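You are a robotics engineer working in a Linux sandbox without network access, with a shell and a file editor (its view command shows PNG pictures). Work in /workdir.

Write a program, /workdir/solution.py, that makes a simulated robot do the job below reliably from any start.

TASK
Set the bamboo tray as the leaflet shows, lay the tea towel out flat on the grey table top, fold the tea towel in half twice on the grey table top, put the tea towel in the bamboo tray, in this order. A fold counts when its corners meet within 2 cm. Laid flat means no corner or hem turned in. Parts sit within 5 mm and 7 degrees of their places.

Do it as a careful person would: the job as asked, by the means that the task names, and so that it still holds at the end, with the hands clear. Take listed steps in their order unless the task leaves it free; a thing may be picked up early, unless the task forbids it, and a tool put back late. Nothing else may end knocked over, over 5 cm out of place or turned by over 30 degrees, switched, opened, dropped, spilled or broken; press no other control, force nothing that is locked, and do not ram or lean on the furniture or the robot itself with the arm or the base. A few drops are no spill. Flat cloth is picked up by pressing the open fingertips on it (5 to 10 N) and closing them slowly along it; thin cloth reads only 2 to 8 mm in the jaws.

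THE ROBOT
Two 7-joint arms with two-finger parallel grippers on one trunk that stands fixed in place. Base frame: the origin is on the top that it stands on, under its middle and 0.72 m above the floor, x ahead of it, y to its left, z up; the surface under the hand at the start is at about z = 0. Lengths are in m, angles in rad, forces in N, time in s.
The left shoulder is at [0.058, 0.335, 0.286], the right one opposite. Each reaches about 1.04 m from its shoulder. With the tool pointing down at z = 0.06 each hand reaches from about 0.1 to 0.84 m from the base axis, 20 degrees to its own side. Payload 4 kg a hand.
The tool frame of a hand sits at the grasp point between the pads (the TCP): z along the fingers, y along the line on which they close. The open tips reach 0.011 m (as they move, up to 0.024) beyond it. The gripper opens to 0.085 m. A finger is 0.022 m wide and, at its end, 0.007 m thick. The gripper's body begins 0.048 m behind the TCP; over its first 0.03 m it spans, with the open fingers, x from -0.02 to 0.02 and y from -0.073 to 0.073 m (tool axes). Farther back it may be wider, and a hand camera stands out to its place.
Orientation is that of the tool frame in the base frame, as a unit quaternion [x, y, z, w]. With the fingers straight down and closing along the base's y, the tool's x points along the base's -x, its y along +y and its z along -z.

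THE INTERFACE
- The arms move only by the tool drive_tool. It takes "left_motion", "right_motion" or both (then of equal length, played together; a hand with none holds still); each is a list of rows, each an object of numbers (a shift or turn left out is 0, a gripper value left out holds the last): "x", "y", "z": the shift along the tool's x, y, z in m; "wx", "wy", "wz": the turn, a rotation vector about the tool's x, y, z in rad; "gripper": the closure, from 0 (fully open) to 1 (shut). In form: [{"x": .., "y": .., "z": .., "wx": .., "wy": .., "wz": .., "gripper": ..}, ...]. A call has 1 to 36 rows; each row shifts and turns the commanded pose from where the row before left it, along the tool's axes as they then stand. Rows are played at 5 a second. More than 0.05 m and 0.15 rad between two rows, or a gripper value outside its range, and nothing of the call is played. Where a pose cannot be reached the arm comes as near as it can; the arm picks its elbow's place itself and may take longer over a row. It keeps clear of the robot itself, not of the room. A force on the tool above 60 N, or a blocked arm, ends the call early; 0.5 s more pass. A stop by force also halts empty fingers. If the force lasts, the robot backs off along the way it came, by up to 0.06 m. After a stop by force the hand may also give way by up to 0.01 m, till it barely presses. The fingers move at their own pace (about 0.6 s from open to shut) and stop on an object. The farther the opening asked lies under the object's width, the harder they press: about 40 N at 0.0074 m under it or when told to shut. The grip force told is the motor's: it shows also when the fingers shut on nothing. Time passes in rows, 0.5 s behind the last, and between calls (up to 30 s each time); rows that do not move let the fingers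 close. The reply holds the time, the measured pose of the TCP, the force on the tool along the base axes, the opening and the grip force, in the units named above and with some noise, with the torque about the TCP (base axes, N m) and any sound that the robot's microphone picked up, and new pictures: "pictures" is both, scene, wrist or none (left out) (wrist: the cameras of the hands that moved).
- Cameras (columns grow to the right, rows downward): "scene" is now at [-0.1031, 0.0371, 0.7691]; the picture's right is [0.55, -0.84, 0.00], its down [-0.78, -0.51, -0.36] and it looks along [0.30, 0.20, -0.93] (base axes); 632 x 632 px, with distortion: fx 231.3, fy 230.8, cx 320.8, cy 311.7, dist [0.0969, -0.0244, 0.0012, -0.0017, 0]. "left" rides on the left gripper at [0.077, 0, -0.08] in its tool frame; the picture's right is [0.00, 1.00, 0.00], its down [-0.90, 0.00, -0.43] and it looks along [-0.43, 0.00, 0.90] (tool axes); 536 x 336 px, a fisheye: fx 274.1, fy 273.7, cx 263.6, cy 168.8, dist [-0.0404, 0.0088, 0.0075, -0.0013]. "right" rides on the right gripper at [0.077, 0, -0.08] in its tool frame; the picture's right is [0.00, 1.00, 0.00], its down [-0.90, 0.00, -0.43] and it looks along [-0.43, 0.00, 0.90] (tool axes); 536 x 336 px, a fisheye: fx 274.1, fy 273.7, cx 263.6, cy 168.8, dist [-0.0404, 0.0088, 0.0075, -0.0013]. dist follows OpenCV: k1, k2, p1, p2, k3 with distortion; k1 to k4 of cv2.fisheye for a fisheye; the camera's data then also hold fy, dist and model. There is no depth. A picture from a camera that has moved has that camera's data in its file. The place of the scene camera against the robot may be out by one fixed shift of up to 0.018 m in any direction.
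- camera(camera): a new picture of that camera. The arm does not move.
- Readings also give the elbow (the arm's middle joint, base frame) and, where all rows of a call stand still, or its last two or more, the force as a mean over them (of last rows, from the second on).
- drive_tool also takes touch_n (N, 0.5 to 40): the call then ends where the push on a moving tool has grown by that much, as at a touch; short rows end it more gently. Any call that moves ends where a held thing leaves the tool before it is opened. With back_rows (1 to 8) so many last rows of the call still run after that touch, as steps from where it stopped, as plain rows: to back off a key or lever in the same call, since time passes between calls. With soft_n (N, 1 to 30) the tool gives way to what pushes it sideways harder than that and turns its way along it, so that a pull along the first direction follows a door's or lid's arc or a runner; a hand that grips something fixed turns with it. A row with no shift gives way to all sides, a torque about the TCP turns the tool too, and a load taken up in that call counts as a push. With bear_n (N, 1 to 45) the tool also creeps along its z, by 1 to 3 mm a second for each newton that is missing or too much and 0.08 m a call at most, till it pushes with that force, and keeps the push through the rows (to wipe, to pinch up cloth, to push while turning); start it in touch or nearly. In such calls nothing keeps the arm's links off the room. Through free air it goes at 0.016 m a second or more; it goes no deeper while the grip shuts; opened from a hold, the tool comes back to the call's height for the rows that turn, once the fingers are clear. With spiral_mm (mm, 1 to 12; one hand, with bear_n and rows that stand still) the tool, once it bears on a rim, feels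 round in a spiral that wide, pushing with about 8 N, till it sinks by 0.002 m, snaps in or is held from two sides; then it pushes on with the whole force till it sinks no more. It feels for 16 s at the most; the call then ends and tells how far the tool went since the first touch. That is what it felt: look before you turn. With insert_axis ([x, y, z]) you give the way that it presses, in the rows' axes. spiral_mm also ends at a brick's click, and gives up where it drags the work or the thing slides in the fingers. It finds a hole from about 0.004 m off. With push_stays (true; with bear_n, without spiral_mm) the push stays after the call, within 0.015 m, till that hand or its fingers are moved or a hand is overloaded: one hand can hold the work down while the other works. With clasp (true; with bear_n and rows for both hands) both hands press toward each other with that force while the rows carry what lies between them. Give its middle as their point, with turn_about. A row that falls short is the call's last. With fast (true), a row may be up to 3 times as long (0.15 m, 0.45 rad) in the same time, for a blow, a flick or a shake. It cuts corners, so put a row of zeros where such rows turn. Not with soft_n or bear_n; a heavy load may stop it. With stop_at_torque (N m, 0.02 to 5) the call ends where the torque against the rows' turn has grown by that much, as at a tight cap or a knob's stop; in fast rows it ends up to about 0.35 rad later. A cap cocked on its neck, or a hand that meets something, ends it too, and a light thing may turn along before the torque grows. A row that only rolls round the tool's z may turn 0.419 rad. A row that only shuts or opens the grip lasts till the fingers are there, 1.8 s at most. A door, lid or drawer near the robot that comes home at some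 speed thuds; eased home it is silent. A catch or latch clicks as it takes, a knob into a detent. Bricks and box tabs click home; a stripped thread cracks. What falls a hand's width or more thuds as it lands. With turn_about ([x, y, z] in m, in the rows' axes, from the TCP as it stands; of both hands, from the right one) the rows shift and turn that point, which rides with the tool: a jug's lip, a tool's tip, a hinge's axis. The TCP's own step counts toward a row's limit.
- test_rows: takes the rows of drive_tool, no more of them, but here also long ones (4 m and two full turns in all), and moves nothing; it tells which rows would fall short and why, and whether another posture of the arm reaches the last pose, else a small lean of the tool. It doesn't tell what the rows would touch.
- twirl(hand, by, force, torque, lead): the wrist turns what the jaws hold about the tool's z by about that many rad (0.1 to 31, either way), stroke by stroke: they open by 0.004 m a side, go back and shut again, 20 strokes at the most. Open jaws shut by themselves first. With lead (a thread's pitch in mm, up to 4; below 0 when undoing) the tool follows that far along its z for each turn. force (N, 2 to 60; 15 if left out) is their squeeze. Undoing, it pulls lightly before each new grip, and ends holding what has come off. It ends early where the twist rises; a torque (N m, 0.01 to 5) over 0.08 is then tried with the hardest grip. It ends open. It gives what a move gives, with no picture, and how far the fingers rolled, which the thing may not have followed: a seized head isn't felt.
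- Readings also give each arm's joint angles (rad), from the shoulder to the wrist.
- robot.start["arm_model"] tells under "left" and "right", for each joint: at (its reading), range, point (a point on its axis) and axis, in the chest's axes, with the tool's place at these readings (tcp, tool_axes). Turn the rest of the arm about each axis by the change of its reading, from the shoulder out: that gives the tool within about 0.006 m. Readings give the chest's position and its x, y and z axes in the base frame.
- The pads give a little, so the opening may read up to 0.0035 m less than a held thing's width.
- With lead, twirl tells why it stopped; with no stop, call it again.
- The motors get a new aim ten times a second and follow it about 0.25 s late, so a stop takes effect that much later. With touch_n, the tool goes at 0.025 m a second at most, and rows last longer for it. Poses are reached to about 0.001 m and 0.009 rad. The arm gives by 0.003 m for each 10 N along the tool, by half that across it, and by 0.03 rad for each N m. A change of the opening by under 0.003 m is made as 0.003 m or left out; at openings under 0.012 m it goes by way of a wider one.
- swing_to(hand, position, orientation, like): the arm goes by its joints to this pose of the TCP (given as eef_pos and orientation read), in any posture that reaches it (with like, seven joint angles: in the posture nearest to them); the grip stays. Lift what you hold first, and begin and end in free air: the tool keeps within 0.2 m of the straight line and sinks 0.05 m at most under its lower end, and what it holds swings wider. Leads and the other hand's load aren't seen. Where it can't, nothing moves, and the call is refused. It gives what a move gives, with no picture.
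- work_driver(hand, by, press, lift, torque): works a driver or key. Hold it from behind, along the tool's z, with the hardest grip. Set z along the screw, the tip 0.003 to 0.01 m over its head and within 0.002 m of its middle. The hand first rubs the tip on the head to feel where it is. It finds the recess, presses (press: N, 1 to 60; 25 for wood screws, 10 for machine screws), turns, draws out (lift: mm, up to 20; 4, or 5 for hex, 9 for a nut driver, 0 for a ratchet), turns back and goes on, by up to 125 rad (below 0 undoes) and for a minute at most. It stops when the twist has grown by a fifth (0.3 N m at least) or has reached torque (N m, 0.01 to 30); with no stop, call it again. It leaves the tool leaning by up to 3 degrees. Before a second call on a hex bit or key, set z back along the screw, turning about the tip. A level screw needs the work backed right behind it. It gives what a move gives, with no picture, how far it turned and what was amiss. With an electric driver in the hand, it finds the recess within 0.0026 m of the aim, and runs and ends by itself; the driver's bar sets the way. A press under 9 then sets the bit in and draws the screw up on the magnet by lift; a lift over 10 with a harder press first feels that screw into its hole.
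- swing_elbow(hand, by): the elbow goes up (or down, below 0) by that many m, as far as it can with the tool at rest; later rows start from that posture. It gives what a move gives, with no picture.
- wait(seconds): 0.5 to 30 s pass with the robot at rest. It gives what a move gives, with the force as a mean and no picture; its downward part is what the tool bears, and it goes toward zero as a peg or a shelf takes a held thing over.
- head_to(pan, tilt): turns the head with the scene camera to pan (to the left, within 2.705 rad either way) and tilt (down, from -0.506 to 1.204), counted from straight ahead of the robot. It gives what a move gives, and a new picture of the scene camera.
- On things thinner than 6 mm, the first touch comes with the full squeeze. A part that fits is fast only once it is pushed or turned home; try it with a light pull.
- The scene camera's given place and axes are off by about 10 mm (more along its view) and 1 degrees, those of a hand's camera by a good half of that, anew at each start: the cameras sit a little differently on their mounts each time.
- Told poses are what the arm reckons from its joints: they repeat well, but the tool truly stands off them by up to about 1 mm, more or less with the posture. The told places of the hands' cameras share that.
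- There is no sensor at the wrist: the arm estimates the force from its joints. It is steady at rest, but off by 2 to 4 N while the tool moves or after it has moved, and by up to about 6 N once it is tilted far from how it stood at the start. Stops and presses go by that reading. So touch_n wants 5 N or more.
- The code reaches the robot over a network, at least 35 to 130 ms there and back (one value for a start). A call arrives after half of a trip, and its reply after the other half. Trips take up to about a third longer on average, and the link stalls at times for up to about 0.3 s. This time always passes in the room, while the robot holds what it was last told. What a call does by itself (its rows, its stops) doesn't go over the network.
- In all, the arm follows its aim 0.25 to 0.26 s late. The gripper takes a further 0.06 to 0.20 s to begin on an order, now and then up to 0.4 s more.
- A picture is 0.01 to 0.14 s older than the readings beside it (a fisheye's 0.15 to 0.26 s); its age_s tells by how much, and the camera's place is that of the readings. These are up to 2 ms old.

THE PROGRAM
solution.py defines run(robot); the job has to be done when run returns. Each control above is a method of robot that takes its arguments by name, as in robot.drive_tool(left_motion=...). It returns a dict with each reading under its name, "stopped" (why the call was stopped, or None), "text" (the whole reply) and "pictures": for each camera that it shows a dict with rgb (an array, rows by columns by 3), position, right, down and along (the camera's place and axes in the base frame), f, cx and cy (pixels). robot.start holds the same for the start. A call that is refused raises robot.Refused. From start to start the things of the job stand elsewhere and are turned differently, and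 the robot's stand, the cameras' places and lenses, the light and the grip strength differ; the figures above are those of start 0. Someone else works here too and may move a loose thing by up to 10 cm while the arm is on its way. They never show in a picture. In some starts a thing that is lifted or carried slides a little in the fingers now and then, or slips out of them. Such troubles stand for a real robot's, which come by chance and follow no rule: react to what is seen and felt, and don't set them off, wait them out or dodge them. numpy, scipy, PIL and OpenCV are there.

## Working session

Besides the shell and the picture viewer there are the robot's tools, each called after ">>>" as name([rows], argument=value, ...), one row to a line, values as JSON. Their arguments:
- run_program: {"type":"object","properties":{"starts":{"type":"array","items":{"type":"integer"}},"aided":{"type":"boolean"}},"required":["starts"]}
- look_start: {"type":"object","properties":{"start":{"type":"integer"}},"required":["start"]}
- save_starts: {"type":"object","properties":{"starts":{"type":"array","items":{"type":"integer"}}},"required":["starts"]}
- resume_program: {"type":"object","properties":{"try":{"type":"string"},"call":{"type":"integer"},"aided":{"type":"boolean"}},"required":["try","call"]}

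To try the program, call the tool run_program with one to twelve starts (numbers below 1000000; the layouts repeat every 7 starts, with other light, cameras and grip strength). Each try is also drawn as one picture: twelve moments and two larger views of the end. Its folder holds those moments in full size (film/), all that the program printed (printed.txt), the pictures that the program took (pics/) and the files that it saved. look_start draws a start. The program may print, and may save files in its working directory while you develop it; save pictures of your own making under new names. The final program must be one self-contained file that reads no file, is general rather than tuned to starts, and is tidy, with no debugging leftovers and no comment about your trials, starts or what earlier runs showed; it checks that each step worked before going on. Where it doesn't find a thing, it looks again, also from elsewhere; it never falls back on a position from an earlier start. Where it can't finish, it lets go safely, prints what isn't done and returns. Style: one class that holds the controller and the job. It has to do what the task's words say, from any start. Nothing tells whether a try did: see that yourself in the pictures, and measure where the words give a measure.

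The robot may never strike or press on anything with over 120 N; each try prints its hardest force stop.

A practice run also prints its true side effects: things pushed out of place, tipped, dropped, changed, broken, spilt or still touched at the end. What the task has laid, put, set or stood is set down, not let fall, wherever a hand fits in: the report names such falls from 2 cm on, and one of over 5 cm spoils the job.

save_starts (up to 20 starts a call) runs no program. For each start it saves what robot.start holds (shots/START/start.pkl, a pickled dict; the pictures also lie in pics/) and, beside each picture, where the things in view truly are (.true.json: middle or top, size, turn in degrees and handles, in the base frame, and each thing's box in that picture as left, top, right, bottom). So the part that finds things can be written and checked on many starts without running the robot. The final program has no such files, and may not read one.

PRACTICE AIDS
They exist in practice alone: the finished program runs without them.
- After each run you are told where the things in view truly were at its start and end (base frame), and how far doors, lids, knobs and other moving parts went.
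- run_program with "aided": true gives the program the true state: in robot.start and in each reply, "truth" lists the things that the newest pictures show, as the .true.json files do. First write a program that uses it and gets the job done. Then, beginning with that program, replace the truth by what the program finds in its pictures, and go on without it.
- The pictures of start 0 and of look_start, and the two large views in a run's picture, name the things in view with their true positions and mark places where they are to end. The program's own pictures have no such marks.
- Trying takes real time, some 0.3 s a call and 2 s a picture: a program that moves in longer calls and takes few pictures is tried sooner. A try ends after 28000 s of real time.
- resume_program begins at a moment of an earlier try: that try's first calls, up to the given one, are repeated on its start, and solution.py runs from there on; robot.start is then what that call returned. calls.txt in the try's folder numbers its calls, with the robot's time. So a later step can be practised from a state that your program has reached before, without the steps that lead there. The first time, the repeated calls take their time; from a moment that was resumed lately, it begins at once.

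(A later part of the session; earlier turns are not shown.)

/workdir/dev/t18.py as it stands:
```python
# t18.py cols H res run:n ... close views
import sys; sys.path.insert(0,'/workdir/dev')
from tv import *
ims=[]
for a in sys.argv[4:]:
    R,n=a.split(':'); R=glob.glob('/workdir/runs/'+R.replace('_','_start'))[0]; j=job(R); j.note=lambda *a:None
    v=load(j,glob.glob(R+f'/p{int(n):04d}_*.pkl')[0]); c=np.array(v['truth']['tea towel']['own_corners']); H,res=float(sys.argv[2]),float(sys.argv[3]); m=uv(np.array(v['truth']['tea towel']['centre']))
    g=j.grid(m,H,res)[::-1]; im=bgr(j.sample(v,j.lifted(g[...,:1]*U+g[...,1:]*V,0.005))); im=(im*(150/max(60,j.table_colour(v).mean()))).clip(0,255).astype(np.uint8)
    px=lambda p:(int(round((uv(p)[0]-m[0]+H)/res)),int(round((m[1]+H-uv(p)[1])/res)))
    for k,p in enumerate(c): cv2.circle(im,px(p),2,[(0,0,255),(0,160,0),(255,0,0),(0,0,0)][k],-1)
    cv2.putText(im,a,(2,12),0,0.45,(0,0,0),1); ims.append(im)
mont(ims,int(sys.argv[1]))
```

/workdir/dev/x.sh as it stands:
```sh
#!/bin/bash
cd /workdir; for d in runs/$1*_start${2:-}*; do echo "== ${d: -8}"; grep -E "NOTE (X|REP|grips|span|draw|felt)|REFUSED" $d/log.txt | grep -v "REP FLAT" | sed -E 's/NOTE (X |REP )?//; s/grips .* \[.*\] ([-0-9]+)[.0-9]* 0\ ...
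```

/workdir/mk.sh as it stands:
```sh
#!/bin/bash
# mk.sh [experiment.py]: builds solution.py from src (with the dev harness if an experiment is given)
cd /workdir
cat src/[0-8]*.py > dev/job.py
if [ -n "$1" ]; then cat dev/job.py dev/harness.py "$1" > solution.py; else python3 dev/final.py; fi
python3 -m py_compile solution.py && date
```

```bash
cd /workdir; dev/x.sh 058 | cut -c1-330
```

```text
== start100
done 113.0 
== start101
draw .49 g70:38 s42 .56 g71:30 s31
  open 249 0:-2/5/z6 1*6/-4/z16 2*6/1/z15 3:4/1/z4 seen 3/3 R
  iron 261 0:-1/4/z7 1*2/-2/z9 2*0/-1/z5 3:3/0/z4 seen 1/2 R
  FOLD1 277 01:0/-3|7 23:8/1|9 z [2 8 6 1] 0.52 0.017 folded [9.0 -6.0] [0.0 0.0 1.0 1.0] [4.0 9.0] felt 0.0004
  FOLD2 303 01:0/6|10 02:-5/12|16 03:3/11|16 12:-5/6|8 13:3/6|7 23:8/-1|8 z [12 4 2 1] 0.28 0.024
  IRON2 311 01:2/5|7 02:-2/12|14 03:6/11|14 12:-4/7|8 13:4/6|8 23:8/-1|8 z [8 4 2 1] 0.28 0.022 folded [4.0 4.0] [-10.0 -22.0] [4.0 5.0] draw .42 g71:23 .42 g71:19 s20 .59 g10:21 s21 .87 g4:24 s24 .91 g4:22 s22 .91 g-7:23 s23
  open 432 0*4/1/z14 1*10/-2/z15 2:4/1/z11 3:4/1/z11 seen 4/4  g88:30 s31
  open 449 0*2/3/z9 1:10/5/z2 2:2/-1/z1 3*11/-6/z10 seen 5/9 R
  iron 465 0*-3/3/z2 1:3/2/z1 2:3/-3/z1 3*3/-3/z7 seen 3/4 R
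  FOLD1 481 01:10/1|10 23:-2/-9|14 z [8 7 6 16] 0.51 0.018 folded [3.0 -4.0] [1.0 -2.0 3.0 8.0] [3.0 9.0] felt -0.0002
  FOLD2 516 01:9/4|10 02:4/-14|16 03:2/-1|7 12:-5/-18|19 13:-7/-4|11 23:-2/13|14 z [4 4 9 11] 0.27 0.022
  IRON2 524 01:9/4|10 02:1/-11|12 03:1/-1|5 12:-8/-15|17 13:-8/-4|11 23:-1/11|11 z [4 3 7 9] 0.26 0.022 folded [6.0 1.0] [1.0 8.0] [4.0 5.0] TURNED 538 01:-11/2|12 02:0/8|15 03:-3/-3|9 12:11/6|22 13:8/-5|17 23:-3/-11|12 z [-8 -14 4 0] 0.27 0.021 felt 0.0003
  STOWED 554 01:0/8|9 02:16/-1|17 03:5/1|8 12:16/-9|19 13:5/-8|12 23:-11/1|12 z [9 8 13 15] 0.27 0.024 folded [-2.0 -0.0] [10.0 -1.0] [5.0 4.0] done 1224.4 
== start102
draw .5 g69:38 s42 .59 g79:30 s29 .4 g52:29 s38 .54 g116:20 s21 .92 g97:29 s30
  open 299 0*16/26/z1 1:15/-10/z24 2:4/1/z8 3*7/4/z1 seen 21/17 R
  iron 311 0*17/29/z1 1:14/-10/z24 2:3/-0/z8 3*5/2/z1 seen 20/19 R g88:23 s23
  open 328 0:-3/2/z2 1:16/-10/z25 2*2/0/z3 3*3/2/z1 seen 17/10  g91:31 s31
  open 345 0*8/-16/z18 1:4/-3/z3 2:-1/0/z5 3*12/7/z16 seen 14/8 R
  iron 361 0*-2/-6/z8 1:1/-2/z2 2:-1/2/z5 3*11/4/z16 seen 2/18 R g0:31 s31
  open 378 0:-3/2/z2 1*16/-13/z21 2*5/5/z16 3:4/1/z1 seen 18/8 R
  iron 394 0:-3/2/z2 1*7/-4/z16 2*2/2/z10 3:3/2/z1 seen 2/4 R
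  FOLD1 410 01:6/-1|19 23:3/3|7 z [1 19 15 9] 0.52 0.019 folded [10.0 -6.0] [-2.0 -1.0 0.0 5.0] [4.0 9.0] felt -0.001
  FOLD2 436 01:4/9|10 02:-4/6|9 03:1/10|12 12:-8/-4|9 13:-2/1|4 23:6/4|7 z [9 6 4 3] 0.27 0.029
  IRON2 444 01:4/9|10 02:-4/6|8 03:3/10|11 12:-7/-3|8 13:-1/1|3 23:6/4|7 z [6 6 4 3] 0.27 0.028 folded [-1.0 1.0] [-3.0 15.0] [3.0 4.0] draw .23 draw .53 g69:36 .5 g71:33 s38 .34 draw .27 g90:17 s19 .63 g24:23 s24 .85 g-1:27 s28 .85 g-8:28 s29
  open 592 0*1/-3/z19 1:3/-8/z1 2:0/1/z1 3*2/0/z14 seen 10/12 R
  iron 608 0*-0/-4/z9 1:3/-5/z1 2:-0/-0/z1 3*5/5/z13 seen 8/7 
  FOLD1 624 01:9/4|12 23:-1/1|8 z [10 4 11 19] 0.5 0.021 folded [3.0 -5.0] [1.0 4.0 -5.0 1.0] [3.0 9.0] felt -0.0013
  FOLD2 650 01:6/-11|12 02:5/4|10 03:-1/4|6 12:-1/14|16 13:-7/14|17 23:-6/0|6 z [14 14 6 9] 0.28 0.019
  IRON2 658 23:47/-42|75 z [207 339 85 44] 0.17 0.383 draw .29 done 1662.6 
== start103
draw .46 g62:37 s42 .59 g94:23 s24
  open 249 0:-3/-4/z6 1:-1/-1/z1 2*2/3/z1 3*5/-3/z13 seen 3/4  g92:30 s31
  open 266 0:-1/4/z1 1*8/-3/z17 2*1/1/z6 3:0/-1/z1 seen 3/2 R
  iron 278 0:-1/2/z1 1*6/-2/z13 2*0/2/z4 3:0/1/z1 seen 2/2 R
  FOLD1 294 01:-4/-1|13 23:11/7|13 z [5 17 3 5] 0.52 0.017 folded [10.0 -3.0] [0.0 1.0 1.0 -1.0] [4.0 9.0] felt 0.0009
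  FOLD2 320 01:-8/4|9 02:-10/16|21 03:1/22|24 12:-2/12|13 13:8/18|21 23:11/6|12 z [14 10 5 4] 0.28 0.047
  IRON2 332 01:-7/4|9 02:-8/18|21 03:4/22|24 12:-1/13|14 13:11/18|21 23:11/4|12 z [12 8 5 4] 0.27 0.048 draw .28 draw .36 g75:24 s25 .8 g86:19 394 swing_to REFUSED it found no way there; nothing moved .8 draw .3 g-24:16 .32 g52:16 .33 g-7:16 s20 .35 g-22:23 s31 .29 draw .26 draw .44 g71:37 .46 g72:35 s39 .47 g-2:20 s27 .5 g-18:2
  open 612 0*-3/1/z5 1*5/-1/z13 2:5/-3/z1 3:22/-4/z8 seen 6/8  g89:30 s31
  open 629 0*-3/8/z4 1:-1/-2/z1 2:9/-2/z17 3*26/2/z4 seen 4/24 R
  iron 641 0*-3/3/z3 1:1/-1/z1 2:9/-0/z17 3*25/3/z3 seen 14/9 R g-2:31 s33
  open 658 0:-3/-3/z4 1*3/-2/z12 2*3/1/z3 3:27/-3/z3 seen 7/12 R
  iron 674 0:-5/-4/z4 1*3/-3/z13 2*3/1/z3 3:26/-3/z3 seen 7/7  done 1659.0 
== start104
draw .47 g60:38 s39 .59 g78:29 s31
  open 257 0:-2/3/z1 1*5/-0/z14 2*4/0/z4 3:2/1/z2 seen 4/5 R
  iron 269 0:-2/4/z1 1*2/1/z9 2*0/0/z1 3:1/1/z2 seen 1/2 R
  FOLD1 285 01:-13/6|17 23:7/-3|8 z [1 10 3 1] 0.53 0.016 folded [7.0 -10.0] [0.0 -1.0 -1.0 2.0] [4.0 9.0] felt 0.0
  FOLD2 311 01:-13/-2|15 02:-14/-4|17 03:-8/-8|15 12:-1/-2|3 13:5/-6|9 23:6/-4|7 z [10 4 2 1] 0.27 0.037
  IRON2 323 01:-10/-0|13 02:-11/-1|15 03:-7/-7|16 12:-1/-1|2 13:3/-7|8 23:4/-6|7 z [13 4 3 1] 0.26 0.038 draw .27 draw .29 draw .38 g39:18 s18 .32 g13:18 s19 .69 g4:21 s32 .73 g19:25 s27
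  open 444 0:11/-18/z1 1*8/-8/z1 2*5/-4/z16 3:17/13/z1 seen 15/17  g1:29 s29 458 swing_to REFUSED it found no way there; nothing moved .99 g90:23 s23
  open 479 0:-2/-2/z2 1:3/-3/z1 2*13/17/z1 3*2/3/z1 seen 6/8  g89:30 s31
  open 496 0*0/-1/z1 1:6/-4/z1 2:3/0/z5 3*-0/1/z1 seen 4/9 R
  iron 512 0*-0/-4/z1 1:6/-3/z1 2:2/0/z5 3*0/1/z1 seen 3/5 R
  FOLD1 528 01:7/3|8 23:-4/10|11 z [3 1 12 11] 0.51 0.016 folded [0.0 -6.0] [-1.0 0.0 -2.0 0.0] [3.0 9.0] felt 0.0009
  FOLD2 554 01:-1/-25|26 02:4/-18|19 03:-3/-16|16 12:5/8|12 13:-1/10|12 23:-6/2|7 z [6 8 1 2] 0.28 0.02
  IRON2 562 01:-1/-19|19 02:6/-16|18 03:0/-14|15 12:7/3|10 13:1/5|7 23:-6/2|7 z [6 7 1 2] 0.27 0.02 folded [-2.0 2.0] [-3.0 4.0] [4.0 4.0] TURNED 576 01:5/19|22 02:-3/18|19 03:3/16|16 12:-8/-1|13 13:-2/-4|12 23:6/-3|6 z [-6 4 -6 -7] 0.28 0.02 felt -0.0004
  STOWED 592 01:23/-3|23 02:18/8|20 03:13/1|14 12:-5/11|14 13:-10/4|13 23:-5/-6|8 z [12 14 7 7] 0.28 0.024 folded [-2.0 -7.0] [9.0 -4.0] [4.0 4.0] done 1318.4 
== start105
draw .47 g56:38 s42 .58 g75:29 s31
  open 249 0:3/2/z1 1*8/9/z1 2*-2/1/z1 3:1/-2/z2 seen 6/16 R
  iron 261 0:3/-1/z1 1*4/7/z1 2*-2/2/z3 3:1/-0/z2 seen 5/5 R
  FOLD1 277 01:-6/3|6 23:8/-3|9 z [1 2 4 1] 0.51 0.017 folded [6.0 -10.0] [0.0 -5.0 1.0 0.0] [4.0 9.0] felt 0.0009
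  FOLD2 303 01:-6/1|6 02:-8/6|11 03:0/4|12 12:-2/5|7 13:6/3|12 23:8/-2|10 z [12 11 7 1] 0.27 0.026
  IRON2 315 01:2/5|5 02:0/10|10 03:8/7|13 12:-2/5|5 13:6/2|9 23:8/-3|10 z [8 7 6 1] 0.27 0.024 folded [2.0 -1.0] [1.0 11.0] [3.0 4.0] TURNED 329 01:-4/-6|8 02:-4/-11|15 03:-12/-5|24 12:0/-4|8 13:-8/1|19 23:-8/6|14 z [7 4 -3 -13] 0.27 0.021 felt 0.0004
  STOWED 345 01:-6/6|9 02:-12/6|14 03:-9/13|18 12:-6/0|6 13:-3/7|9 23:3/7|8 z [14 11 10 7] 0.27 0.028 folded [-4.0 0.0] [-26.0 -18.0] [5.0 4.0] draw .31 draw .36 g60:32 s38 .42 g93:18 .45 g12:21 s23 .76 g9:28 s31
  open 444 0*1/-3/z1 1:1/-0/z1 2:3/-1/z1 3*1/-1/z1 seen 2/4 R
  iron 456 0*-1/0/z1 1:1/-2/z1 2:2/-0/z1 3*0/1/z1 seen 2/4 R
  FOLD1 472 01:4/-5|6 23:21/7|22 z [2 2 6 4] 0.5 0.019 folded [2.0 -8.0] [2.0 9.0 17.0 1.0] [3.0 9.0] draw .44 g19:19 s22 .74 g-1:31 s32
  open 532 0:-5/-2/z1 1*-2/-3/z2 2*23/9/z1 3:3/-1/z4 seen 10/11 R
  iron 544 0:-3/-3/z1 1*-3/-1/z2 2*7/8/z1 3:4/-1/z4 seen 5/9 
  FOLD1 560 01:-6/16|17 23:57/-13|59 z [1 1 1 1] 0.53 0.035 folded [10.0 -7.0] [1.0 -3.0 0.0 -2.0] [4.0 9.0] felt 0.0003
  FOLD2 595 01:-5/16|17 02:1/8|21 03:58/21|63 12:6/-8|21 13:63/5|64 23:57/13|59 z [1 2 20 12] 0.27 0.044
  IRON2 607 01:-7/16|17 02:0/11|20 03:62/25|67 12:7/-4|18 13:69/10|70 23:62/14|65 z [1 2 18 6] 0.28 0.034 folded [17.0 2.0] [43.0 1.0] [3.0 5.0] draw .28 draw .27 draw .27 draw .31 g41:18 s17 .3 done 1552.3 
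== start106
draw .49 g69:38 s42 .55 g76:30 s31
  open 250 0:-4/2/z1 1*3/-3/z12 2*6/7/z14 3:2/1/z4 seen 12/8 R
  iron 262 0:-4/1/z1 1*2/-1/z9 2*3/4/z13 3:3/2/z4 seen 3/2 R
  FOLD1 278 01:-1/1|8 23:4/-3|12 z [3 11 12 1] 0.52 0.018 folded [8.0 -10.0] [2.0 0.0 -2.0 0.0] [4.0 9.0] felt -0.0009
  FOLD2 304 01:1/2|3 02:-1/2|4 03:5/-2|7 12:-1/0|2 13:4/-4|7 23:6/-4|7 z [6 4 3 1] 0.27 0.028
  IRON2 312 01:2/1|3 02:1/2|5 03:8/-2|9 12:-1/1|3 13:6/-3|7 23:7/-4|8 z [6 4 2 1] 0.27 0.028 folded [-2.0 -6.0] [0.0 -1.0] [3.0 4.0] TURNED 326 01:-4/0|9 02:-4/-1|13 03:-11/3|18 12:1/-1|4 13:-7/3|10 23:-8/4|9 z [5 -3 -7 -9] 0.26 0.026 felt -0.0014
  STOWED 342 01:-4/7|8 02:-8/6|10 03:-3/14|15 12:-4/-1|4 13:1/7|8 23:5/8|9 z [11 10 8 7] 0.27 0.03 folded [-8.0 -2.0] [8.0 -1.0] [4.0 3.0] done 707.9 
== start107
draw .44 g55:37 s42 .57 g87:24 s24
  open 249 0:-2/-2/z1 1:1/0/z1 2*3/4/z7 3*5/-4/z13 seen 1/8  g94:30 s31
  open 266 0:-2/1/z1 1*9/5/z6 2*5/7/z17 3:0/0/z1 seen 4/10 R
  iron 278 0:-2/0/z1 1*5/3/z3 2*2/3/z10 3:1/0/z1 seen 3/9 R
  FOLD1 294 01:-4/1|5 23:3/6|11 z [1 4 13 4] 0.52 0.017 folded [10.0 -7.0] [1.0 -2.0 0.0 0.0] [4.0 9.0] felt -0.0003
  FOLD2 320 01:0/3|3 02:-4/9|14 03:2/13|17 12:-4/6|12 13:2/11|15 23:6/4|7 z [12 12 2 2] 0.28 0.025
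  IRON2 328 01:3/4|5 02:-1/10|12 03:4/14|17 12:-4/6|11 13:1/10|13 23:6/4|7 z [10 11 3 2] 0.28 0.024 folded [6.0 2.0] [-1.0 11.0] [3.0 4.0] TURNED 342 01:-7/-6|9 02:-4/-9|17 03:-10/-8|26 12:4/-4|17 13:-3/-3|25 23:-6/1|11 z [8 10 -6 -15] 0.27 0.021 felt 0.0004
  STOWED 358 01:-6/8|10 02:-15/5|17 03:-16/12|22 12:-9/-4|13 13:-11/4|15 23:-1/7|7 z [15 17 9 7] 0.29 0.027 folded [-0.0 3.0] [-23.0 -17.0] [5.0 4.0] draw .27 draw .17 draw .22 g94:17 s32 .4 g31:26 s28 .52 g7:28 s29
  open 467 0:-2/1/z1 1*4/4/z3 2*9/1/z20 3:-1/-1/z1 seen 4/4 R
  iron 479 0:-3/0/z1 1*4/3/z2 2*3/1/z11 3:-1/-0/z1 seen 2/4 R
  FOLD1 495 01:-5/-2|7 23:7/11|19 z [1 5 16 3] 0.51 0.017 folded [8.0 -7.0] [1.0 -1.0 1.0 0.0] [4.0 9.0] felt -0.0001
  FOLD2 521 01:-3/6|7 02:-4/12|14 03:6/21|23 12:-1/6|12 13:8/16|21 23:9/9|13 z [11 14 4 3] 0.28 0.028
  IRON2 533 01:1/11|11 02:1/17|17 03:10/25|28 12:1/6|10 13:9/15|20 23:8/8|12 z [8 12 4 3] 0.28 0.024 folded [8.0 2.0] [0.0 21.0] [3.0 4.0] draw .36 g17:18 s19 .34 g8:17 s17 .45 g20:21 .45 g15:16 s42 .48 g83:24 s30 .8 g15:26 s27 .92 done 1568.0 
== start108
draw .48 g71:38 s42 .57 g73:31 s32
  open 249 0:-2/5/z2 1*7/-2/z15 2*4/4/z13 3:2/2/z1 seen 4/3 R
  iron 261 0:-2/4/z2 1*5/-1/z10 2*3/3/z9 3:3/1/z1 seen 3/3 R
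  FOLD1 277 01:-6/4|11 23:6/-4|11 z [1 9 9 1] 0.51 0.017 folded [9.0 -8.0] [1.0 -2.0 -2.0 0.0] [4.0 9.0] felt 0.0005
  FOLD2 303 01:-7/-3|13 02:-8/13|21 03:-3/8|18 12:-1/16|16 13:4/11|13 23:6/-4|7 z [17 7 2 1] 0.28 0.026
  IRON2 315 01:-2/1|7 02:0/17|21 03:1/8|15 12:2/16|17 13:4/8|10 23:1/-8|9 z [13 6 1 1] 0.28 0.024 folded [7.0 5.0] [4.0 20.0] [3.0 4.0] draw .2 draw .65 g32:33 s36 .6 g68:24 s25 .85 g-6:25 s26 .86 g0:25 s26 .87 g4:25 s26 .87 g3:27 s27 .85 g2:26 s26 .85 g90:23 s23
  open 493 0*24/24/z1 1*-0/2/z1 2:1/0/z1 3:4/4/z10 seen 15/20  g91:30 s32
  open 510 0:2/-6/z10 1*1/-3/z9 2*7/-1/z16 3:5/-1/z1 seen 3/5 R
  iron 522 0:2/-5/z10 1*-0/-3/z10 2*4/3/z7 3:5/-1/z1 seen 2/2 R
  FOLD1 538 01:2/23|24 23:71/18|73 z [1 7 8 2] 0.51 0.05 folded [8.0 -12.0] [1.0 0.0 -1.0 1.0] [4.0 9.0] felt 0.0002
  FOLD2 573 01:2/22|23 02:11/13|17 12:9/-9|13 z [1 8 5 6] 0.3 0.039
  IRON2 585 01:2/22|23 02:13/13|18 12:11/-9|14 z [1 8 5 5] 0.3 0.037 draw .31 draw .27 g59:16 s22 .4 g87:16 s15 .31 draw .42 done 1556.3 
== start109
draw .49 g69:38 s42 .59 g74:31 s31
  open 249 0:1/-1/z1 1*8/-1/z13 2*5/5/z12 3:3/-2/z3 seen 3/4 R
  iron 261 0:1/-1/z1 1*4/-1/z10 2*2/4/z10 3:2/-0/z3 seen 2/3 R
  FOLD1 277 01:1/-2|5 23:6/-0|10 z [5 10 9 1] 0.52 0.017 folded [10.0 -7.0] [0.0 0.0 -1.0 0.0] [4.0 9.0] felt 0.0005
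  FOLD2 303 01:1/5|5 02:-1/6|7 03:6/6|10 12:-1/1|2 13:6/1|7 23:7/0|7 z [6 4 3 1] 0.27 0.027
  IRON2 311 01:2/6|7 02:1/7|7 03:8/8|12 12:-1/1|1 13:6/1|7 23:6/1|7 z [5 4 3 1] 0.28 0.026 folded [2.0 -2.0] [0.0 12.0] [3.0 4.0] TURNED 325 01:-6/-6|11 02:-4/-7|14 03:-12/-2|23 12:1/-1|4 13:-6/4|15 23:-8/5|13 z [5 -2 -6 -15] 0.27 0.023 felt 0.0016
  STOWED 341 01:-6/6|9 02:-11/6|13 03:-11/13|18 12:-5/-1|5 13:-5/6|9 23:0/7|7 z [12 10 9 7] 0.27 0.027 folded [-0.0 4.0] [-24.0 -18.0] [5.0 4.0] draw .38 g75:18 s34 .46 g-22:29 s31
  open 399 0:-1/-5/z3 1*-4/-3/z1 2*4/4/z1 3:2/0/z9 seen 2/4  g-7:30 s32
  open 416 0:-3/-4/z3 1*-1/-1/z1 2*4/3/z1 3:3/-1/z6 seen 2/4 R
  iron 428 0:-1/-5/z3 1*-2/-1/z1 2*5/3/z1 3:4/-1/z6 seen 2/3 R
  FOLD1 444 01:-6/-3|6 23:6/0|6 z [1 1 1 1] 0.52 0.018 folded [6.0 -6.0] [-1.0 0.0 -2.0 0.0] [4.0 9.0] felt 0.0006
  FOLD2 470 01:-6/-3|6 02:-1/2|13 03:4/-6|14 12:5/5|15 13:10/-3|16 23:5/-8|9 z [1 1 14 13] 0.27 0.025
  IRON2 478 01:-6/-3|6 02:-1/4|10 03:4/-5|12 12:5/6|12 13:9/-2|14 23:4/-8|10 z [1 1 10 11] 0.28 0.026 folded [7.0 2.0] [-27.0 -6.0] [4.0 5.0] draw .48 g93:22 s23
  open 520 0*-1/-0/z1 1*2/4/z1 2:3/-1/z1 3:0/-2/z5 seen 3/3  g5:23 s23
  open 537 0:-0/0/z8 1:6/1/z9 2*9/-4/z16 3*3/6/z15 seen 3/7  g91:30 s31
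  open 554 0*-0/-6/z10 1:4/-1/z1 2:1/-2/z1 3*5/3/z16 seen 7/8 R .39 draw .36 draw .5 g66:37 s42 .48 g19:27 s28
  open 627 0:-1/-0/z1 1*6/2/z11 2*7/9/z18 3:0/0/z8 seen 4/2 R
  iron 639 0:-1/0/z1 1*5/3/z9 2*2/4/z11 3:-0/-1/z8 seen 1/2 R
  FOLD1 655 01:14/-16|21 23:3/18|20 z [1 5 14 6] 0.5 0.02 folded [15.0 2.0] [0.0 0.0 0.0 13.0] [4.0 9.0] felt 0.0005
  FOLD2 681 12:-25/30|40 13:-22/49|53 23:3/18|21 z [1 4 14 5] 0.34 0.031
  IRON2 693 12:-28/29|41 13:-29/43|52 23:-1/14|16 z [1 4 13 6] 0.34 0.032 folded [116.0 29.0] [0.0 -1.0] [5.0 4.0] draw .46 done 1647.8 
== _start98
draw .46 g71:39 s42 .59 g73:31 s32
  open 269 0:-3/4/z1 1*7/-3/z14 2*6/5/z15 3:2/1/z2 seen 7/7 R
  iron 281 0:-4/3/z1 1*3/-1/z10 2*4/4/z12 3:3/1/z2 seen 1/7 R
  FOLD1 297 01:-8/5|13 23:3/-4|12 z [2 11 12 1] 0.51 0.016 folded [6.0 -8.0] [1.0 -1.0 0.0 1.0] [4.0 9.0] felt 0.0008
  FOLD2 323 01:-9/-5|11 02:-12/6|14 03:-6/1|8 12:-3/11|12 13:4/6|8 23:6/-5|9 z [7 5 6 1] 0.27 0.047
  IRON2 335 01:-3/-3|4 02:-6/8|10 03:1/5|7 12:-3/11|12 13:4/8|9 23:6/-4|8 z [6 5 4 1] 0.27 0.032 folded [-1.0 5.0] [2.0 15.0] [3.0 4.0] draw .29 g27:16 s16 .48 g-11:19 s20 .48 g-40:26 s41 .53 g78:29 s32
  open 429 0:-0/0/z11 1*4/-6/z1 2*8/1/z1 3:1/-1/z6 seen 4/6 R
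  iron 441 0:-2/-0/z11 1*2/-4/z1 2*8/-0/z1 3:2/-3/z6 seen 4/7 
  FOLD1 457 01:-4/-3|5 23:1/-2|2 z [1 2 1 1] 0.52 0.018 folded [10.0 -8.0] [-3.0 -1.0 -2.0 -2.0] [4.0 9.0] felt -0.0003
  FOLD2 492 01:-2/-2|3 02:13/-47|51 03:11/-70|71 12:16/-45|50 13:13/-68|70 23:-3/-23|24 z [1 2 16 10] 0.25 0.034
  IRON2 504 01:-1/-1|1 02:35/-84|91 03:47/-98|108 12:35/-83|91 13:47/-97|108 23:12/-13|18 z [1 2 7 5] 0.25 0.03 folded [22.0 -17.0] [15.0 7.0] [4.0 4.0] draw .38 draw .48 g34:33 s38 .62 g2:31 s31 .78 g-15:30 s31
  open 593 0:3/2/z1 1*20/3/z20 2*8/7/z18 3:2/0/z1 seen 8/6 R
  iron 605 0:2/3/z1 1*9/2/z17 2*3/2/z9 3:2/1/z1 seen 3/8 R
  FOLD1 621 01:-6/6|16 23:3/-0|5 z [3 17 14 10] 0.52 0.017 folded [9.0 -8.0] [-1.0 -1.0 1.0 -1.0] [4.0 9.0] felt 0.0002
  FOLD2 647 01:4/3|14 02:-12/8|18 03:-8/8|18 12:-16/5|17 13:-13/6|14 23:4/1|4 z [17 4 6 4] 0.26 0.04
  IRON2 659 01:2/4|4 02:-5/6|8 03:-1/8|8 12:-7/3|8 13:-3/4|5 23:4/1|5 z [5 5 4 3] 0.27 0.039 folded [2.0 0.0] [1.0 12.0] [3.0 4.0] TURNED 673 01:-4/-4|6 02:1/-7|8 03:-4/-8|11 12:6/-3|7 13:0/-4|6 23:-6/-1|6 z [3 2 0 -2] 0.26 0.038 felt -0.0002
  STOWED 689 01:-4/6|7 02:-11/2|11 03:-11/6|13 12:-6/-4|7 13:-6/1|7 23:0/4|5 z [11 10 9 7] 0.27 0.039 folded [-7.0 -2.0] [11.0 -1.0] [4.0 3.0] done 1583.2 
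== _start99
draw .5 g68:38 s42 .6 g81:31 s31
  open 251 0:-4/6/z2 1*1/-1/z8 2*9/4/z18 3:2/-1/z2 seen 8/4 R
  iron 263 0:-4/4/z2 1*1/-3/z7 2*7/2/z13 3:4/1/z2 seen 2/3 
  FOLD1 279 01:-4/1|8 23:6/-1|14 z [1 8 14 1] 0.52 0.018 folded [10.0 -8.0] [0.0 -1.0 0.0 0.0] [4.0 9.0] felt -0.0001
  FOLD2 305 01:-4/6|11 02:-6/-2|16 03:2/-4|17 12:-2/-8|9 13:6/-9|13 23:8/-1|9 z [17 8 3 1] 0.27 0.03
  IRON2 317 01:-14/-8|17 02:-16/-17|24 03:-7/-18|21 12:-1/-8|9 13:7/-10|13 23:8/-1|9 z [8 5 3 1] 0.26 0.031 folded [-1.0 -5.0] [13.0 1.0] [3.0 4.0] TURNED 331 01:8/7|11 02:8/14|18 03:-1/16|18 12:0/7|8 13:-9/9|14 23:-9/2|10 z [5 2 -1 -3] 0.26 0.03 felt -0.0001
  STOWED 347 01:2/-4|5 02:8/-4|11 03:11/4|13 12:6/-1|7 13:8/7|12 23:2/8|8 z [14 11 9 7] 0.26 0.034 folded [-12.0 -4.0] [-1.0 4.0] [4.0 3.0] done 707.0 
```

```bash
cd /workdir && cat mkr.sh dev/mkres.py; tail -5 dev/resumes.txt; python3 dev/t18.py 6 0.13 0.001 058_98:323 058_99:305 058_101:303 058_102:436 058_103:320 058_104:311 058_105:303 058_106:304 058_107:320 058_108:303 058_109:303 058_98:647; grep -n "" runs/058_start100/log.txt | cut -c1-150 | tail -32; tail -3 runs/058_start103/calls.txt; grep -i "force" runs/058_start103/log.txt | cut -c1-400
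```

```text
#!/bin/bash
cd /workdir; cat > dev/body.py; python3 dev/mkres.py dev/body.py > dev/exp.py && ./mk.sh dev/exp.py
# mkres.py body.py: experiment that restores the state of whichever known run it is resumed in
import sys,glob,pickle,numpy as np
S={}
for R in sorted(glob.glob('/workdir/runs/*_start*')):
    if R.split('/')[-1] not in open('/workdir/dev/resumes.txt').read().split(): continue
    fs=sorted(glob.glob(R+'/p0*.pkl')); d=pickle.load(open(fs[-1],'rb'))
    sc=[f for f in fs if 'scene' in f][0]; key=round(float(pickle.load(open(sc,'rb'))['pic']['f']),3)
    S[key]=dict(mount={k:np.round(v,5).tolist() for k,v in d['mount'].items()},edge=None if d['edge'] is None else np.round(d['edge'],5).tolist(),tray=np.round(d['tray'],5).tolist())
print('STATES=',S)
print('''def begin(robot):
    r=Spy(robot); j=r.job=TeaTrayJob(r); f=round(float(robot.camera(camera='scene')['pictures']['scene']['f']),3); restore(j,STATES[f]); return r,j''')
print(open(sys.argv[1]).read())
032_start4 035_start14 035_start15 035_start16 035_start17 035_start18 035_start19 035_start20
34:34 wait t63/61 {'seconds': 0.5} 
35:35 camera right
36:36 drive_tool t65/64  r[0.5414, -0.1315, 0.1475] w0.0853 F[1.7, 0.4, -0.1] q[1.1, 1.2, 0.8, 0.3, -0.8, 1.6, 2.2] 
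37:37 wait t66/65 {'seconds': 0.5} 
38:38 camera right
39:39 drive_tool t69/68  r[0.3174, -0.263, 0.1767] w0.0853 F[1.5, 1.1, 1.6] q[0.8, 0.3, -0.0, 2.2, 0.0, -0.1, 3.1] 
40:40 wait t70/69 {'seconds': 0.5} 
41:41 camera right
42:42 wait t72/72 {'seconds': 0.5} 
43:43 camera scene
44:44 swing_to t81/80  r[-0.2698, -0.145, 0.2799] w0.0853 F[1.9, 1.6, 0.0] q[2.8, -0.4, -0.1, 2.2, -0.0, 1.3, 0.0] 
45:45 wait t82/81 {'seconds': 0.5} 
46:46 camera right
47:47 drive_tool t89/87  r[0.5679, -0.249, 0.1904] w0.0853 F[1.3, 0.2, 0.0] q[0.8, 1.3, 1.0, 0.0, -1.0, 1.7, -0.2] 
48:48 wait t90/88 {'seconds': 0.5} 
49:49 camera right
50:50 drive_tool t92/90  r[0.5104, -0.1056, 0.146] w0.0853 F[2.1, -0.2, -0.5] q[1.2, 1.2, 0.9, 0.4, -0.9, 1.6, 0.5] 
51:51 wait t93/91 {'seconds': 0.5} 
52:52 camera right
53:53 drive_tool t95/93  r[0.5058, -0.2394, 0.1478] w0.0853 F[0.0, 1.8, -0.7] q[1.0, 1.2, 0.9, 0.4, -0.8, 1.7, 1.5] 
54:54 wait t96/94 {'seconds': 0.5} 
55:55 camera right
56:56 drive_tool t99/97  r[0.544, -0.1336, 0.1486] w0.0853 F[1.9, 0.4, 0.4] q[1.0, 1.3, 0.8, 0.2, -0.7, 1.6, 2.2] 
57:57 wait t100/98 {'seconds': 0.5} 
58:58 camera right
59:59 drive_tool t103/101  r[0.3176, -0.2632, 0.1756] w0.0853 F[1.7, 0.6, 0.3] q[0.8, 0.4, -0.0, 2.2, -0.0, -0.1, 3.1] 
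60:60 wait t104/102 {'seconds': 0.5} 
61:61 camera right
62:62 wait t105/104 {'seconds': 0.5} 
63:63 camera scene
64:64 drive_tool t113/110  l[0.681, -0.0244, 0.3298] w0.0853 F[0.9, 0.9, -0.5] q[-0.4, 0.4, -0.2, 1.3, 0.1, 1.4, -0.5] r[-0.0797, -0.6256, 0.3019] w0.
65:NOTE X done 113.0
695 1657.3 s wait
696 1657.4 s camera
697 1659.0 s drive_tool
65 drive_tool t105/114 {'touch_n': 5} l[0.5422, -0.0426, 0.0588] w0.0559 F[-1.2, 0.4, 0.8] q[-0.2, 0.5, -0.2, 2.1, 0.2, 0.5, -0.9] stopped in row 14 (left hand): the force on the tool changed by as much as was asked; the commanded pose now lies on the row's line, as far along as t
86 drive_tool t139/147 {'touch_n': 5} l[0.5424, -0.0432, 0.085] w0.0583 F[-1.0, 0.7, -0.9] q[-0.2, 0.5, -0.2, 2.1, 0.1, 0.6, -0.9] stopped in row 31 (left hand): the force on the tool changed by as much as was asked; the commanded pose now lies on the row's line, as far along as t
107 drive_tool t169/173 {'touch_n': 5} l[0.5421, -0.0431, 0.1105] w0.0156 F[-0.6, 0.4, -0.1] q[-0.2, 0.4, -0.2, 2.1, 0.1, 0.6, -0.8] stopped in row 13 (left hand): the force on the tool changed by as much as was asked; the commanded pose now lies on the row's line, as far along as t
128 drive_tool t203/206 {'touch_n': 5} l[0.622, -0.0419, 0.0509] w0.0571 F[-1.8, -0.3, 0.0] q[-0.3, 0.6, -0.1, 1.9, 0.1, 0.6, -0.7] stopped in row 15 (left hand): the force on the tool changed by as much as was asked; the commanded pose now lies on the row's line, as far along as t
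149 drive_tool t234/235 {'touch_n': 5} l[0.6887, -0.0423, 0.0549] w0.0319 F[-1.9, -0.1, 0.1] q[-0.4, 0.7, -0.2, 1.7, 0.2, 0.7, -0.7] stopped in row 17 (left hand): the force on the tool changed by as much as was asked; the commanded pose now lies on the row's line, as far along as t
170 drive_tool t266/267 {'touch_n': 5} l[0.7421, -0.0421, 0.0737] w0.0221 F[-1.9, 1.0, 1.0] q[-0.5, 0.8, -0.2, 1.5, 0.2, 0.9, -0.6] stopped in row 16 (left hand): the force on the tool changed by as much as was asked; the commanded pose now lies on the row's line, as far along as t
190 drive_tool t298/293 {'touch_n': 5} r[0.3398, -0.2287, 0.0174] w0.0852 F[1.6, -1.4, 2.8] q[1.0, 0.9, 0.3, 1.5, -0.3, 0.8, -0.0] stopped in row 8 (right hand): the force on the tool changed by as much as was asked; the commanded pose now lies on the row's line, as far along as t
238 drive_tool t424/508 {'touch_n': 5} l[0.3693, -0.0738, 0.3907] w0.0017 F[0.1, -2.8, -1.8] q[-0.0, -0.1, -0.4, 1.7, -0.0, 1.6, 1.2] r[0.1963, -0.25, 0.3906] w0.0024 F[1.1, 0.5, -0.5] q[0.2, 0.3, -0.8, 1.4, 0.2, 1.6, 0.5] stopped in row 10 (left hand): the force on the tool changed by as much as was asked; the commanded pose now lies on the row's line, as far along as t
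255 drive_tool t468/597 {'touch_n': 5} l[0.3965, -0.0489, 0.3899] w0.0024 F[-1.6, -3.3, -1.2] q[-0.6, -0.1, -0.7, 1.7, -0.1, 1.6, 1.4] r[0.1684, -0.2773, 0.3905] w0.0024 F[1.0, 2.1, 0.4] q[0.1, 0.2, -0.8, 1.5, 0.1, 1.6, 0.7] stopped in row 12 (right hand): the force on the tool changed by as much as was asked; the commanded pose now lies on the row's line, as far along as 
296 drive_tool t574/780 {'touch_n': 5} r[0.3463, -0.292, 0.0139] w0.0852 F[0.1, 0.3, 2.5] q[0.8, 0.9, 0.1, 1.5, -0.1, 0.8, -1.4] stopped in row 10 (right hand): the force on the tool changed by as much as was asked; the commanded pose now lies on the row's line, as far along as 
375 drive_tool t750/1079 {'touch_n': 5} l[0.3759, -0.0696, 0.3895] w0.0024 F[0.2, -3.0, -1.3] q[-0.6, -0.1, -0.9, 1.7, -0.1, 1.6, 1.3] r[0.1896, -0.256, 0.3905] w0.0019 F[-0.3, -0.3, 1.1] q[0.1, 0.3, -1.0, 1.4, 0.2, 1.6, 0.5] stopped in row 11 (right hand): the force on the tool changed by as much as was asked; the commanded pose now lies on the row's line, as far along as 
393 drive_tool t797/1148  l[0.1839, 0.0189, 0.1332] w0.0852 F[-1.0, 1.1, -0.4] q[-1.3, -0.6, -1.9, 2.2, -0.6, 1.2, 0.3] stopped in row 4 (right hand): the force on the tool passed its limit at 68 N (the readings are from after the stop) (hand on the other arm); the comm
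416 drive_tool t862/1228 {'touch_n': 5} l[0.4354, -0.137, 0.0265] w0.0377 F[-0.5, 0.0, -0.3] q[0.0, 0.7, -0.4, 2.1, 0.6, 0.5, 1.4] r[0.2826, -0.0663, 0.0289] w0.0377 F[1.3, -2.1, 3.2] q[0.9, 0.9, -0.5, 1.6, 0.5, 0.8, -0.8] stopped in row 4 (right hand): the force on the tool changed by as much as was asked; the commanded pose now lies on the row's line, as far along as t
427 drive_tool t896/1282 {'touch_n': 5} l[0.4196, 0.0066, 0.036] w0.0463 F[-0.8, 1.6, -0.4] q[0.1, 0.5, -0.1, 2.5, 0.3, 0.2, 0.5] r[0.3202, -0.1285, 0.0334] w0.0463 F[-0.2, -0.6, 0.4] q[0.6, 1.0, -0.8, 1.5, 0.8, 0.9, 0.5] stopped in row 3 (left hand): the force on the tool changed by as much as was asked (hand on the other arm); the commanded pose now lies on the row's 
442 drive_tool t936/1363 {'touch_n': 5} l[0.3564, -0.0918, 0.3899] w0.0024 F[-0.7, -2.0, 0.2] q[-0.0, -0.0, -0.5, 1.6, -0.0, 1.6, 0.6] r[0.2107, -0.2366, 0.3883] w0.0043 F[2.3, 1.1, -1.4] q[0.2, 0.4, -1.0, 1.3, 0.3, 1.6, 0.8] stopped in row 21 (left hand): the force on the tool changed by as much as was asked; the commanded pose now lies on the row's line, as far along as t
459 drive_tool t1000/1500 {'touch_n': 5} l[0.398, -0.0503, 0.3902] w0.0029 F[-0.4, -2.9, -0.1] q[-1.4, 0.3, -2.0, 1.7, 0.2, 1.6, 1.0] r[0.1701, -0.2768, 0.3897] w0.0024 F[1.1, 1.7, 0.4] q[0.1, 0.2, -0.8, 1.5, 0.1, 1.6, 0.7] stopped in row 36 (right hand): the force on the tool changed by as much as was asked; the commanded pose now lies on the row's line, as far along as 
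473 drive_tool t1039/1567 {'touch_n': 5} l[0.3031, -0.0824, 0.0288] w0.0389 F[-1.0, 0.2, 3.0] q[0.5, 0.6, -0.3, 2.4, 0.7, 0.2, -2.6] stopped in row 3 (left hand): the force on the tool changed by as much as was asked; the commanded pose now lies on the row's line, as far along as th
515 drive_tool t1155/1820 {'touch_n': 5} l[0.4247, -0.0214, 0.3896] w0.0029 F[-1.0, -2.6, -1.2] q[-0.8, -0.2, -0.7, 1.7, -0.1, 1.6, 1.6] r[0.143, -0.3053, 0.3886] w0.0024 F[0.3, 2.3, -1.0] q[-0.0, 0.1, -0.8, 1.5, 0.1, 1.5, 0.8] stopped in row 21 (right hand): the force on the tool changed by as much as was asked; the commanded pose now lies on the row's line, as far along as 
531 drive_tool t1205/1937 {'touch_n': 5} l[0.3821, -0.0646, 0.3898] w0.0024 F[-1.8, -0.9, -1.1] q[-0.8, -0.1, -1.0, 1.7, -0.1, 1.6, 0.9] r[0.1853, -0.2618, 0.3897] w0.0024 F[0.7, -1.6, -0.5] q[0.2, 0.2, -0.8, 1.4, 0.2, 1.6, 1.0] stopped in row 32 (right hand): the force on the tool changed by as much as was asked; the commanded pose now lies on the row's line, as far along as 
550 drive_tool t1266/2078 {'touch_n': 5} l[0.4341, -0.0134, 0.3904] w0.0024 F[0.4, -5.9, 0.2] q[-1.4, 0.4, -2.1, 1.7, 0.4, 1.6, 0.4] r[0.1389, -0.313, 0.3908] w0.0024 F[1.5, 4.6, -0.5] q[-0.0, 0.1, -0.7, 1.5, 0.0, 1.5, 1.3] stopped in row 10 (left hand): the force on the tool changed by as much as was asked; the commanded pose now lies on the row's line, as far along as t
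567 drive_tool t1315/2169 {'touch_n': 5} l[0.3915, -0.0561, 0.3892] w0.0029 F[-1.4, -1.8, -1.5] q[-0.1, -0.1, -0.4, 1.7, -0.0, 1.6, 1.3] r[0.1739, -0.273, 0.3886] w0.0024 F[0.0, 1.5, 0.1] q[0.2, 0.2, -0.7, 1.5, 0.1, 1.6, 0.7] stopped in row 14 (right hand): the force on the tool changed by as much as was asked; the commanded pose now lies on the row's line, as far along as 
584 drive_tool t1370/2260 {'touch_n': 5} l[0.3859, -0.0617, 0.3896] w0.0024 F[-0.4, -2.0, -0.9] q[-0.6, -0.1, -0.8, 1.7, -0.1, 1.6, 1.4] r[0.1829, -0.2634, 0.3902] w0.0029 F[-0.2, 0.2, 0.5] q[0.3, 0.2, -0.6, 1.4, 0.1, 1.6, 0.6] stopped in row 8 (right hand): the force on the tool changed by as much as was asked; the commanded pose now lies on the row's line, as far along as t
601 drive_tool t1425/2345 {'touch_n': 5} l[0.3726, -0.0738, 0.39] w0.0024 F[-0.7, -1.7, -1.1] q[-0.3, -0.1, -0.6, 1.7, -0.1, 1.6, 1.2] r[0.1946, -0.2514, 0.39] w0.0019 F[0.3, 1.5, 0.1] q[0.3, 0.2, -0.7, 1.4, 0.1, 1.6, 0.6] stopped in row 13 (right hand): the force on the tool changed by as much as was asked; the commanded pose now lies on the row's line, as far along as 
618 drive_tool t1476/2433 {'touch_n': 5} l[0.3988, -0.0475, 0.3899] w0.0024 F[-0.2, -2.2, -0.8] q[-0.7, -0.2, -0.8, 1.7, -0.1, 1.6, 1.5] r[0.171, -0.279, 0.3905] w0.0041 F[0.9, 1.4, -0.5] q[0.2, 0.2, -0.7, 1.4, 0.1, 1.6, 0.7] stopped in row 11 (right hand): the force on the tool changed by as much as was asked; the commanded pose now lies on the row's line, as far along as 
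647 drive_tool t1556/2569 {'touch_n': 5} l[0.3999, -0.0439, 0.3895] w0.0019 F[0.4, -1.3, -0.4] q[-1.4, 0.3, -2.0, 1.7, 0.3, 1.6, 0.9] r[0.1647, -0.2831, 0.3909] w0.0019 F[1.1, 0.3, 0.6] q[0.4, 0.1, -0.4, 1.5, 0.0, 1.6, 0.8] stopped in row 15 (right hand): the force on the tool changed by as much as was asked; the commanded pose now lies on the row's line, as far along as 
```

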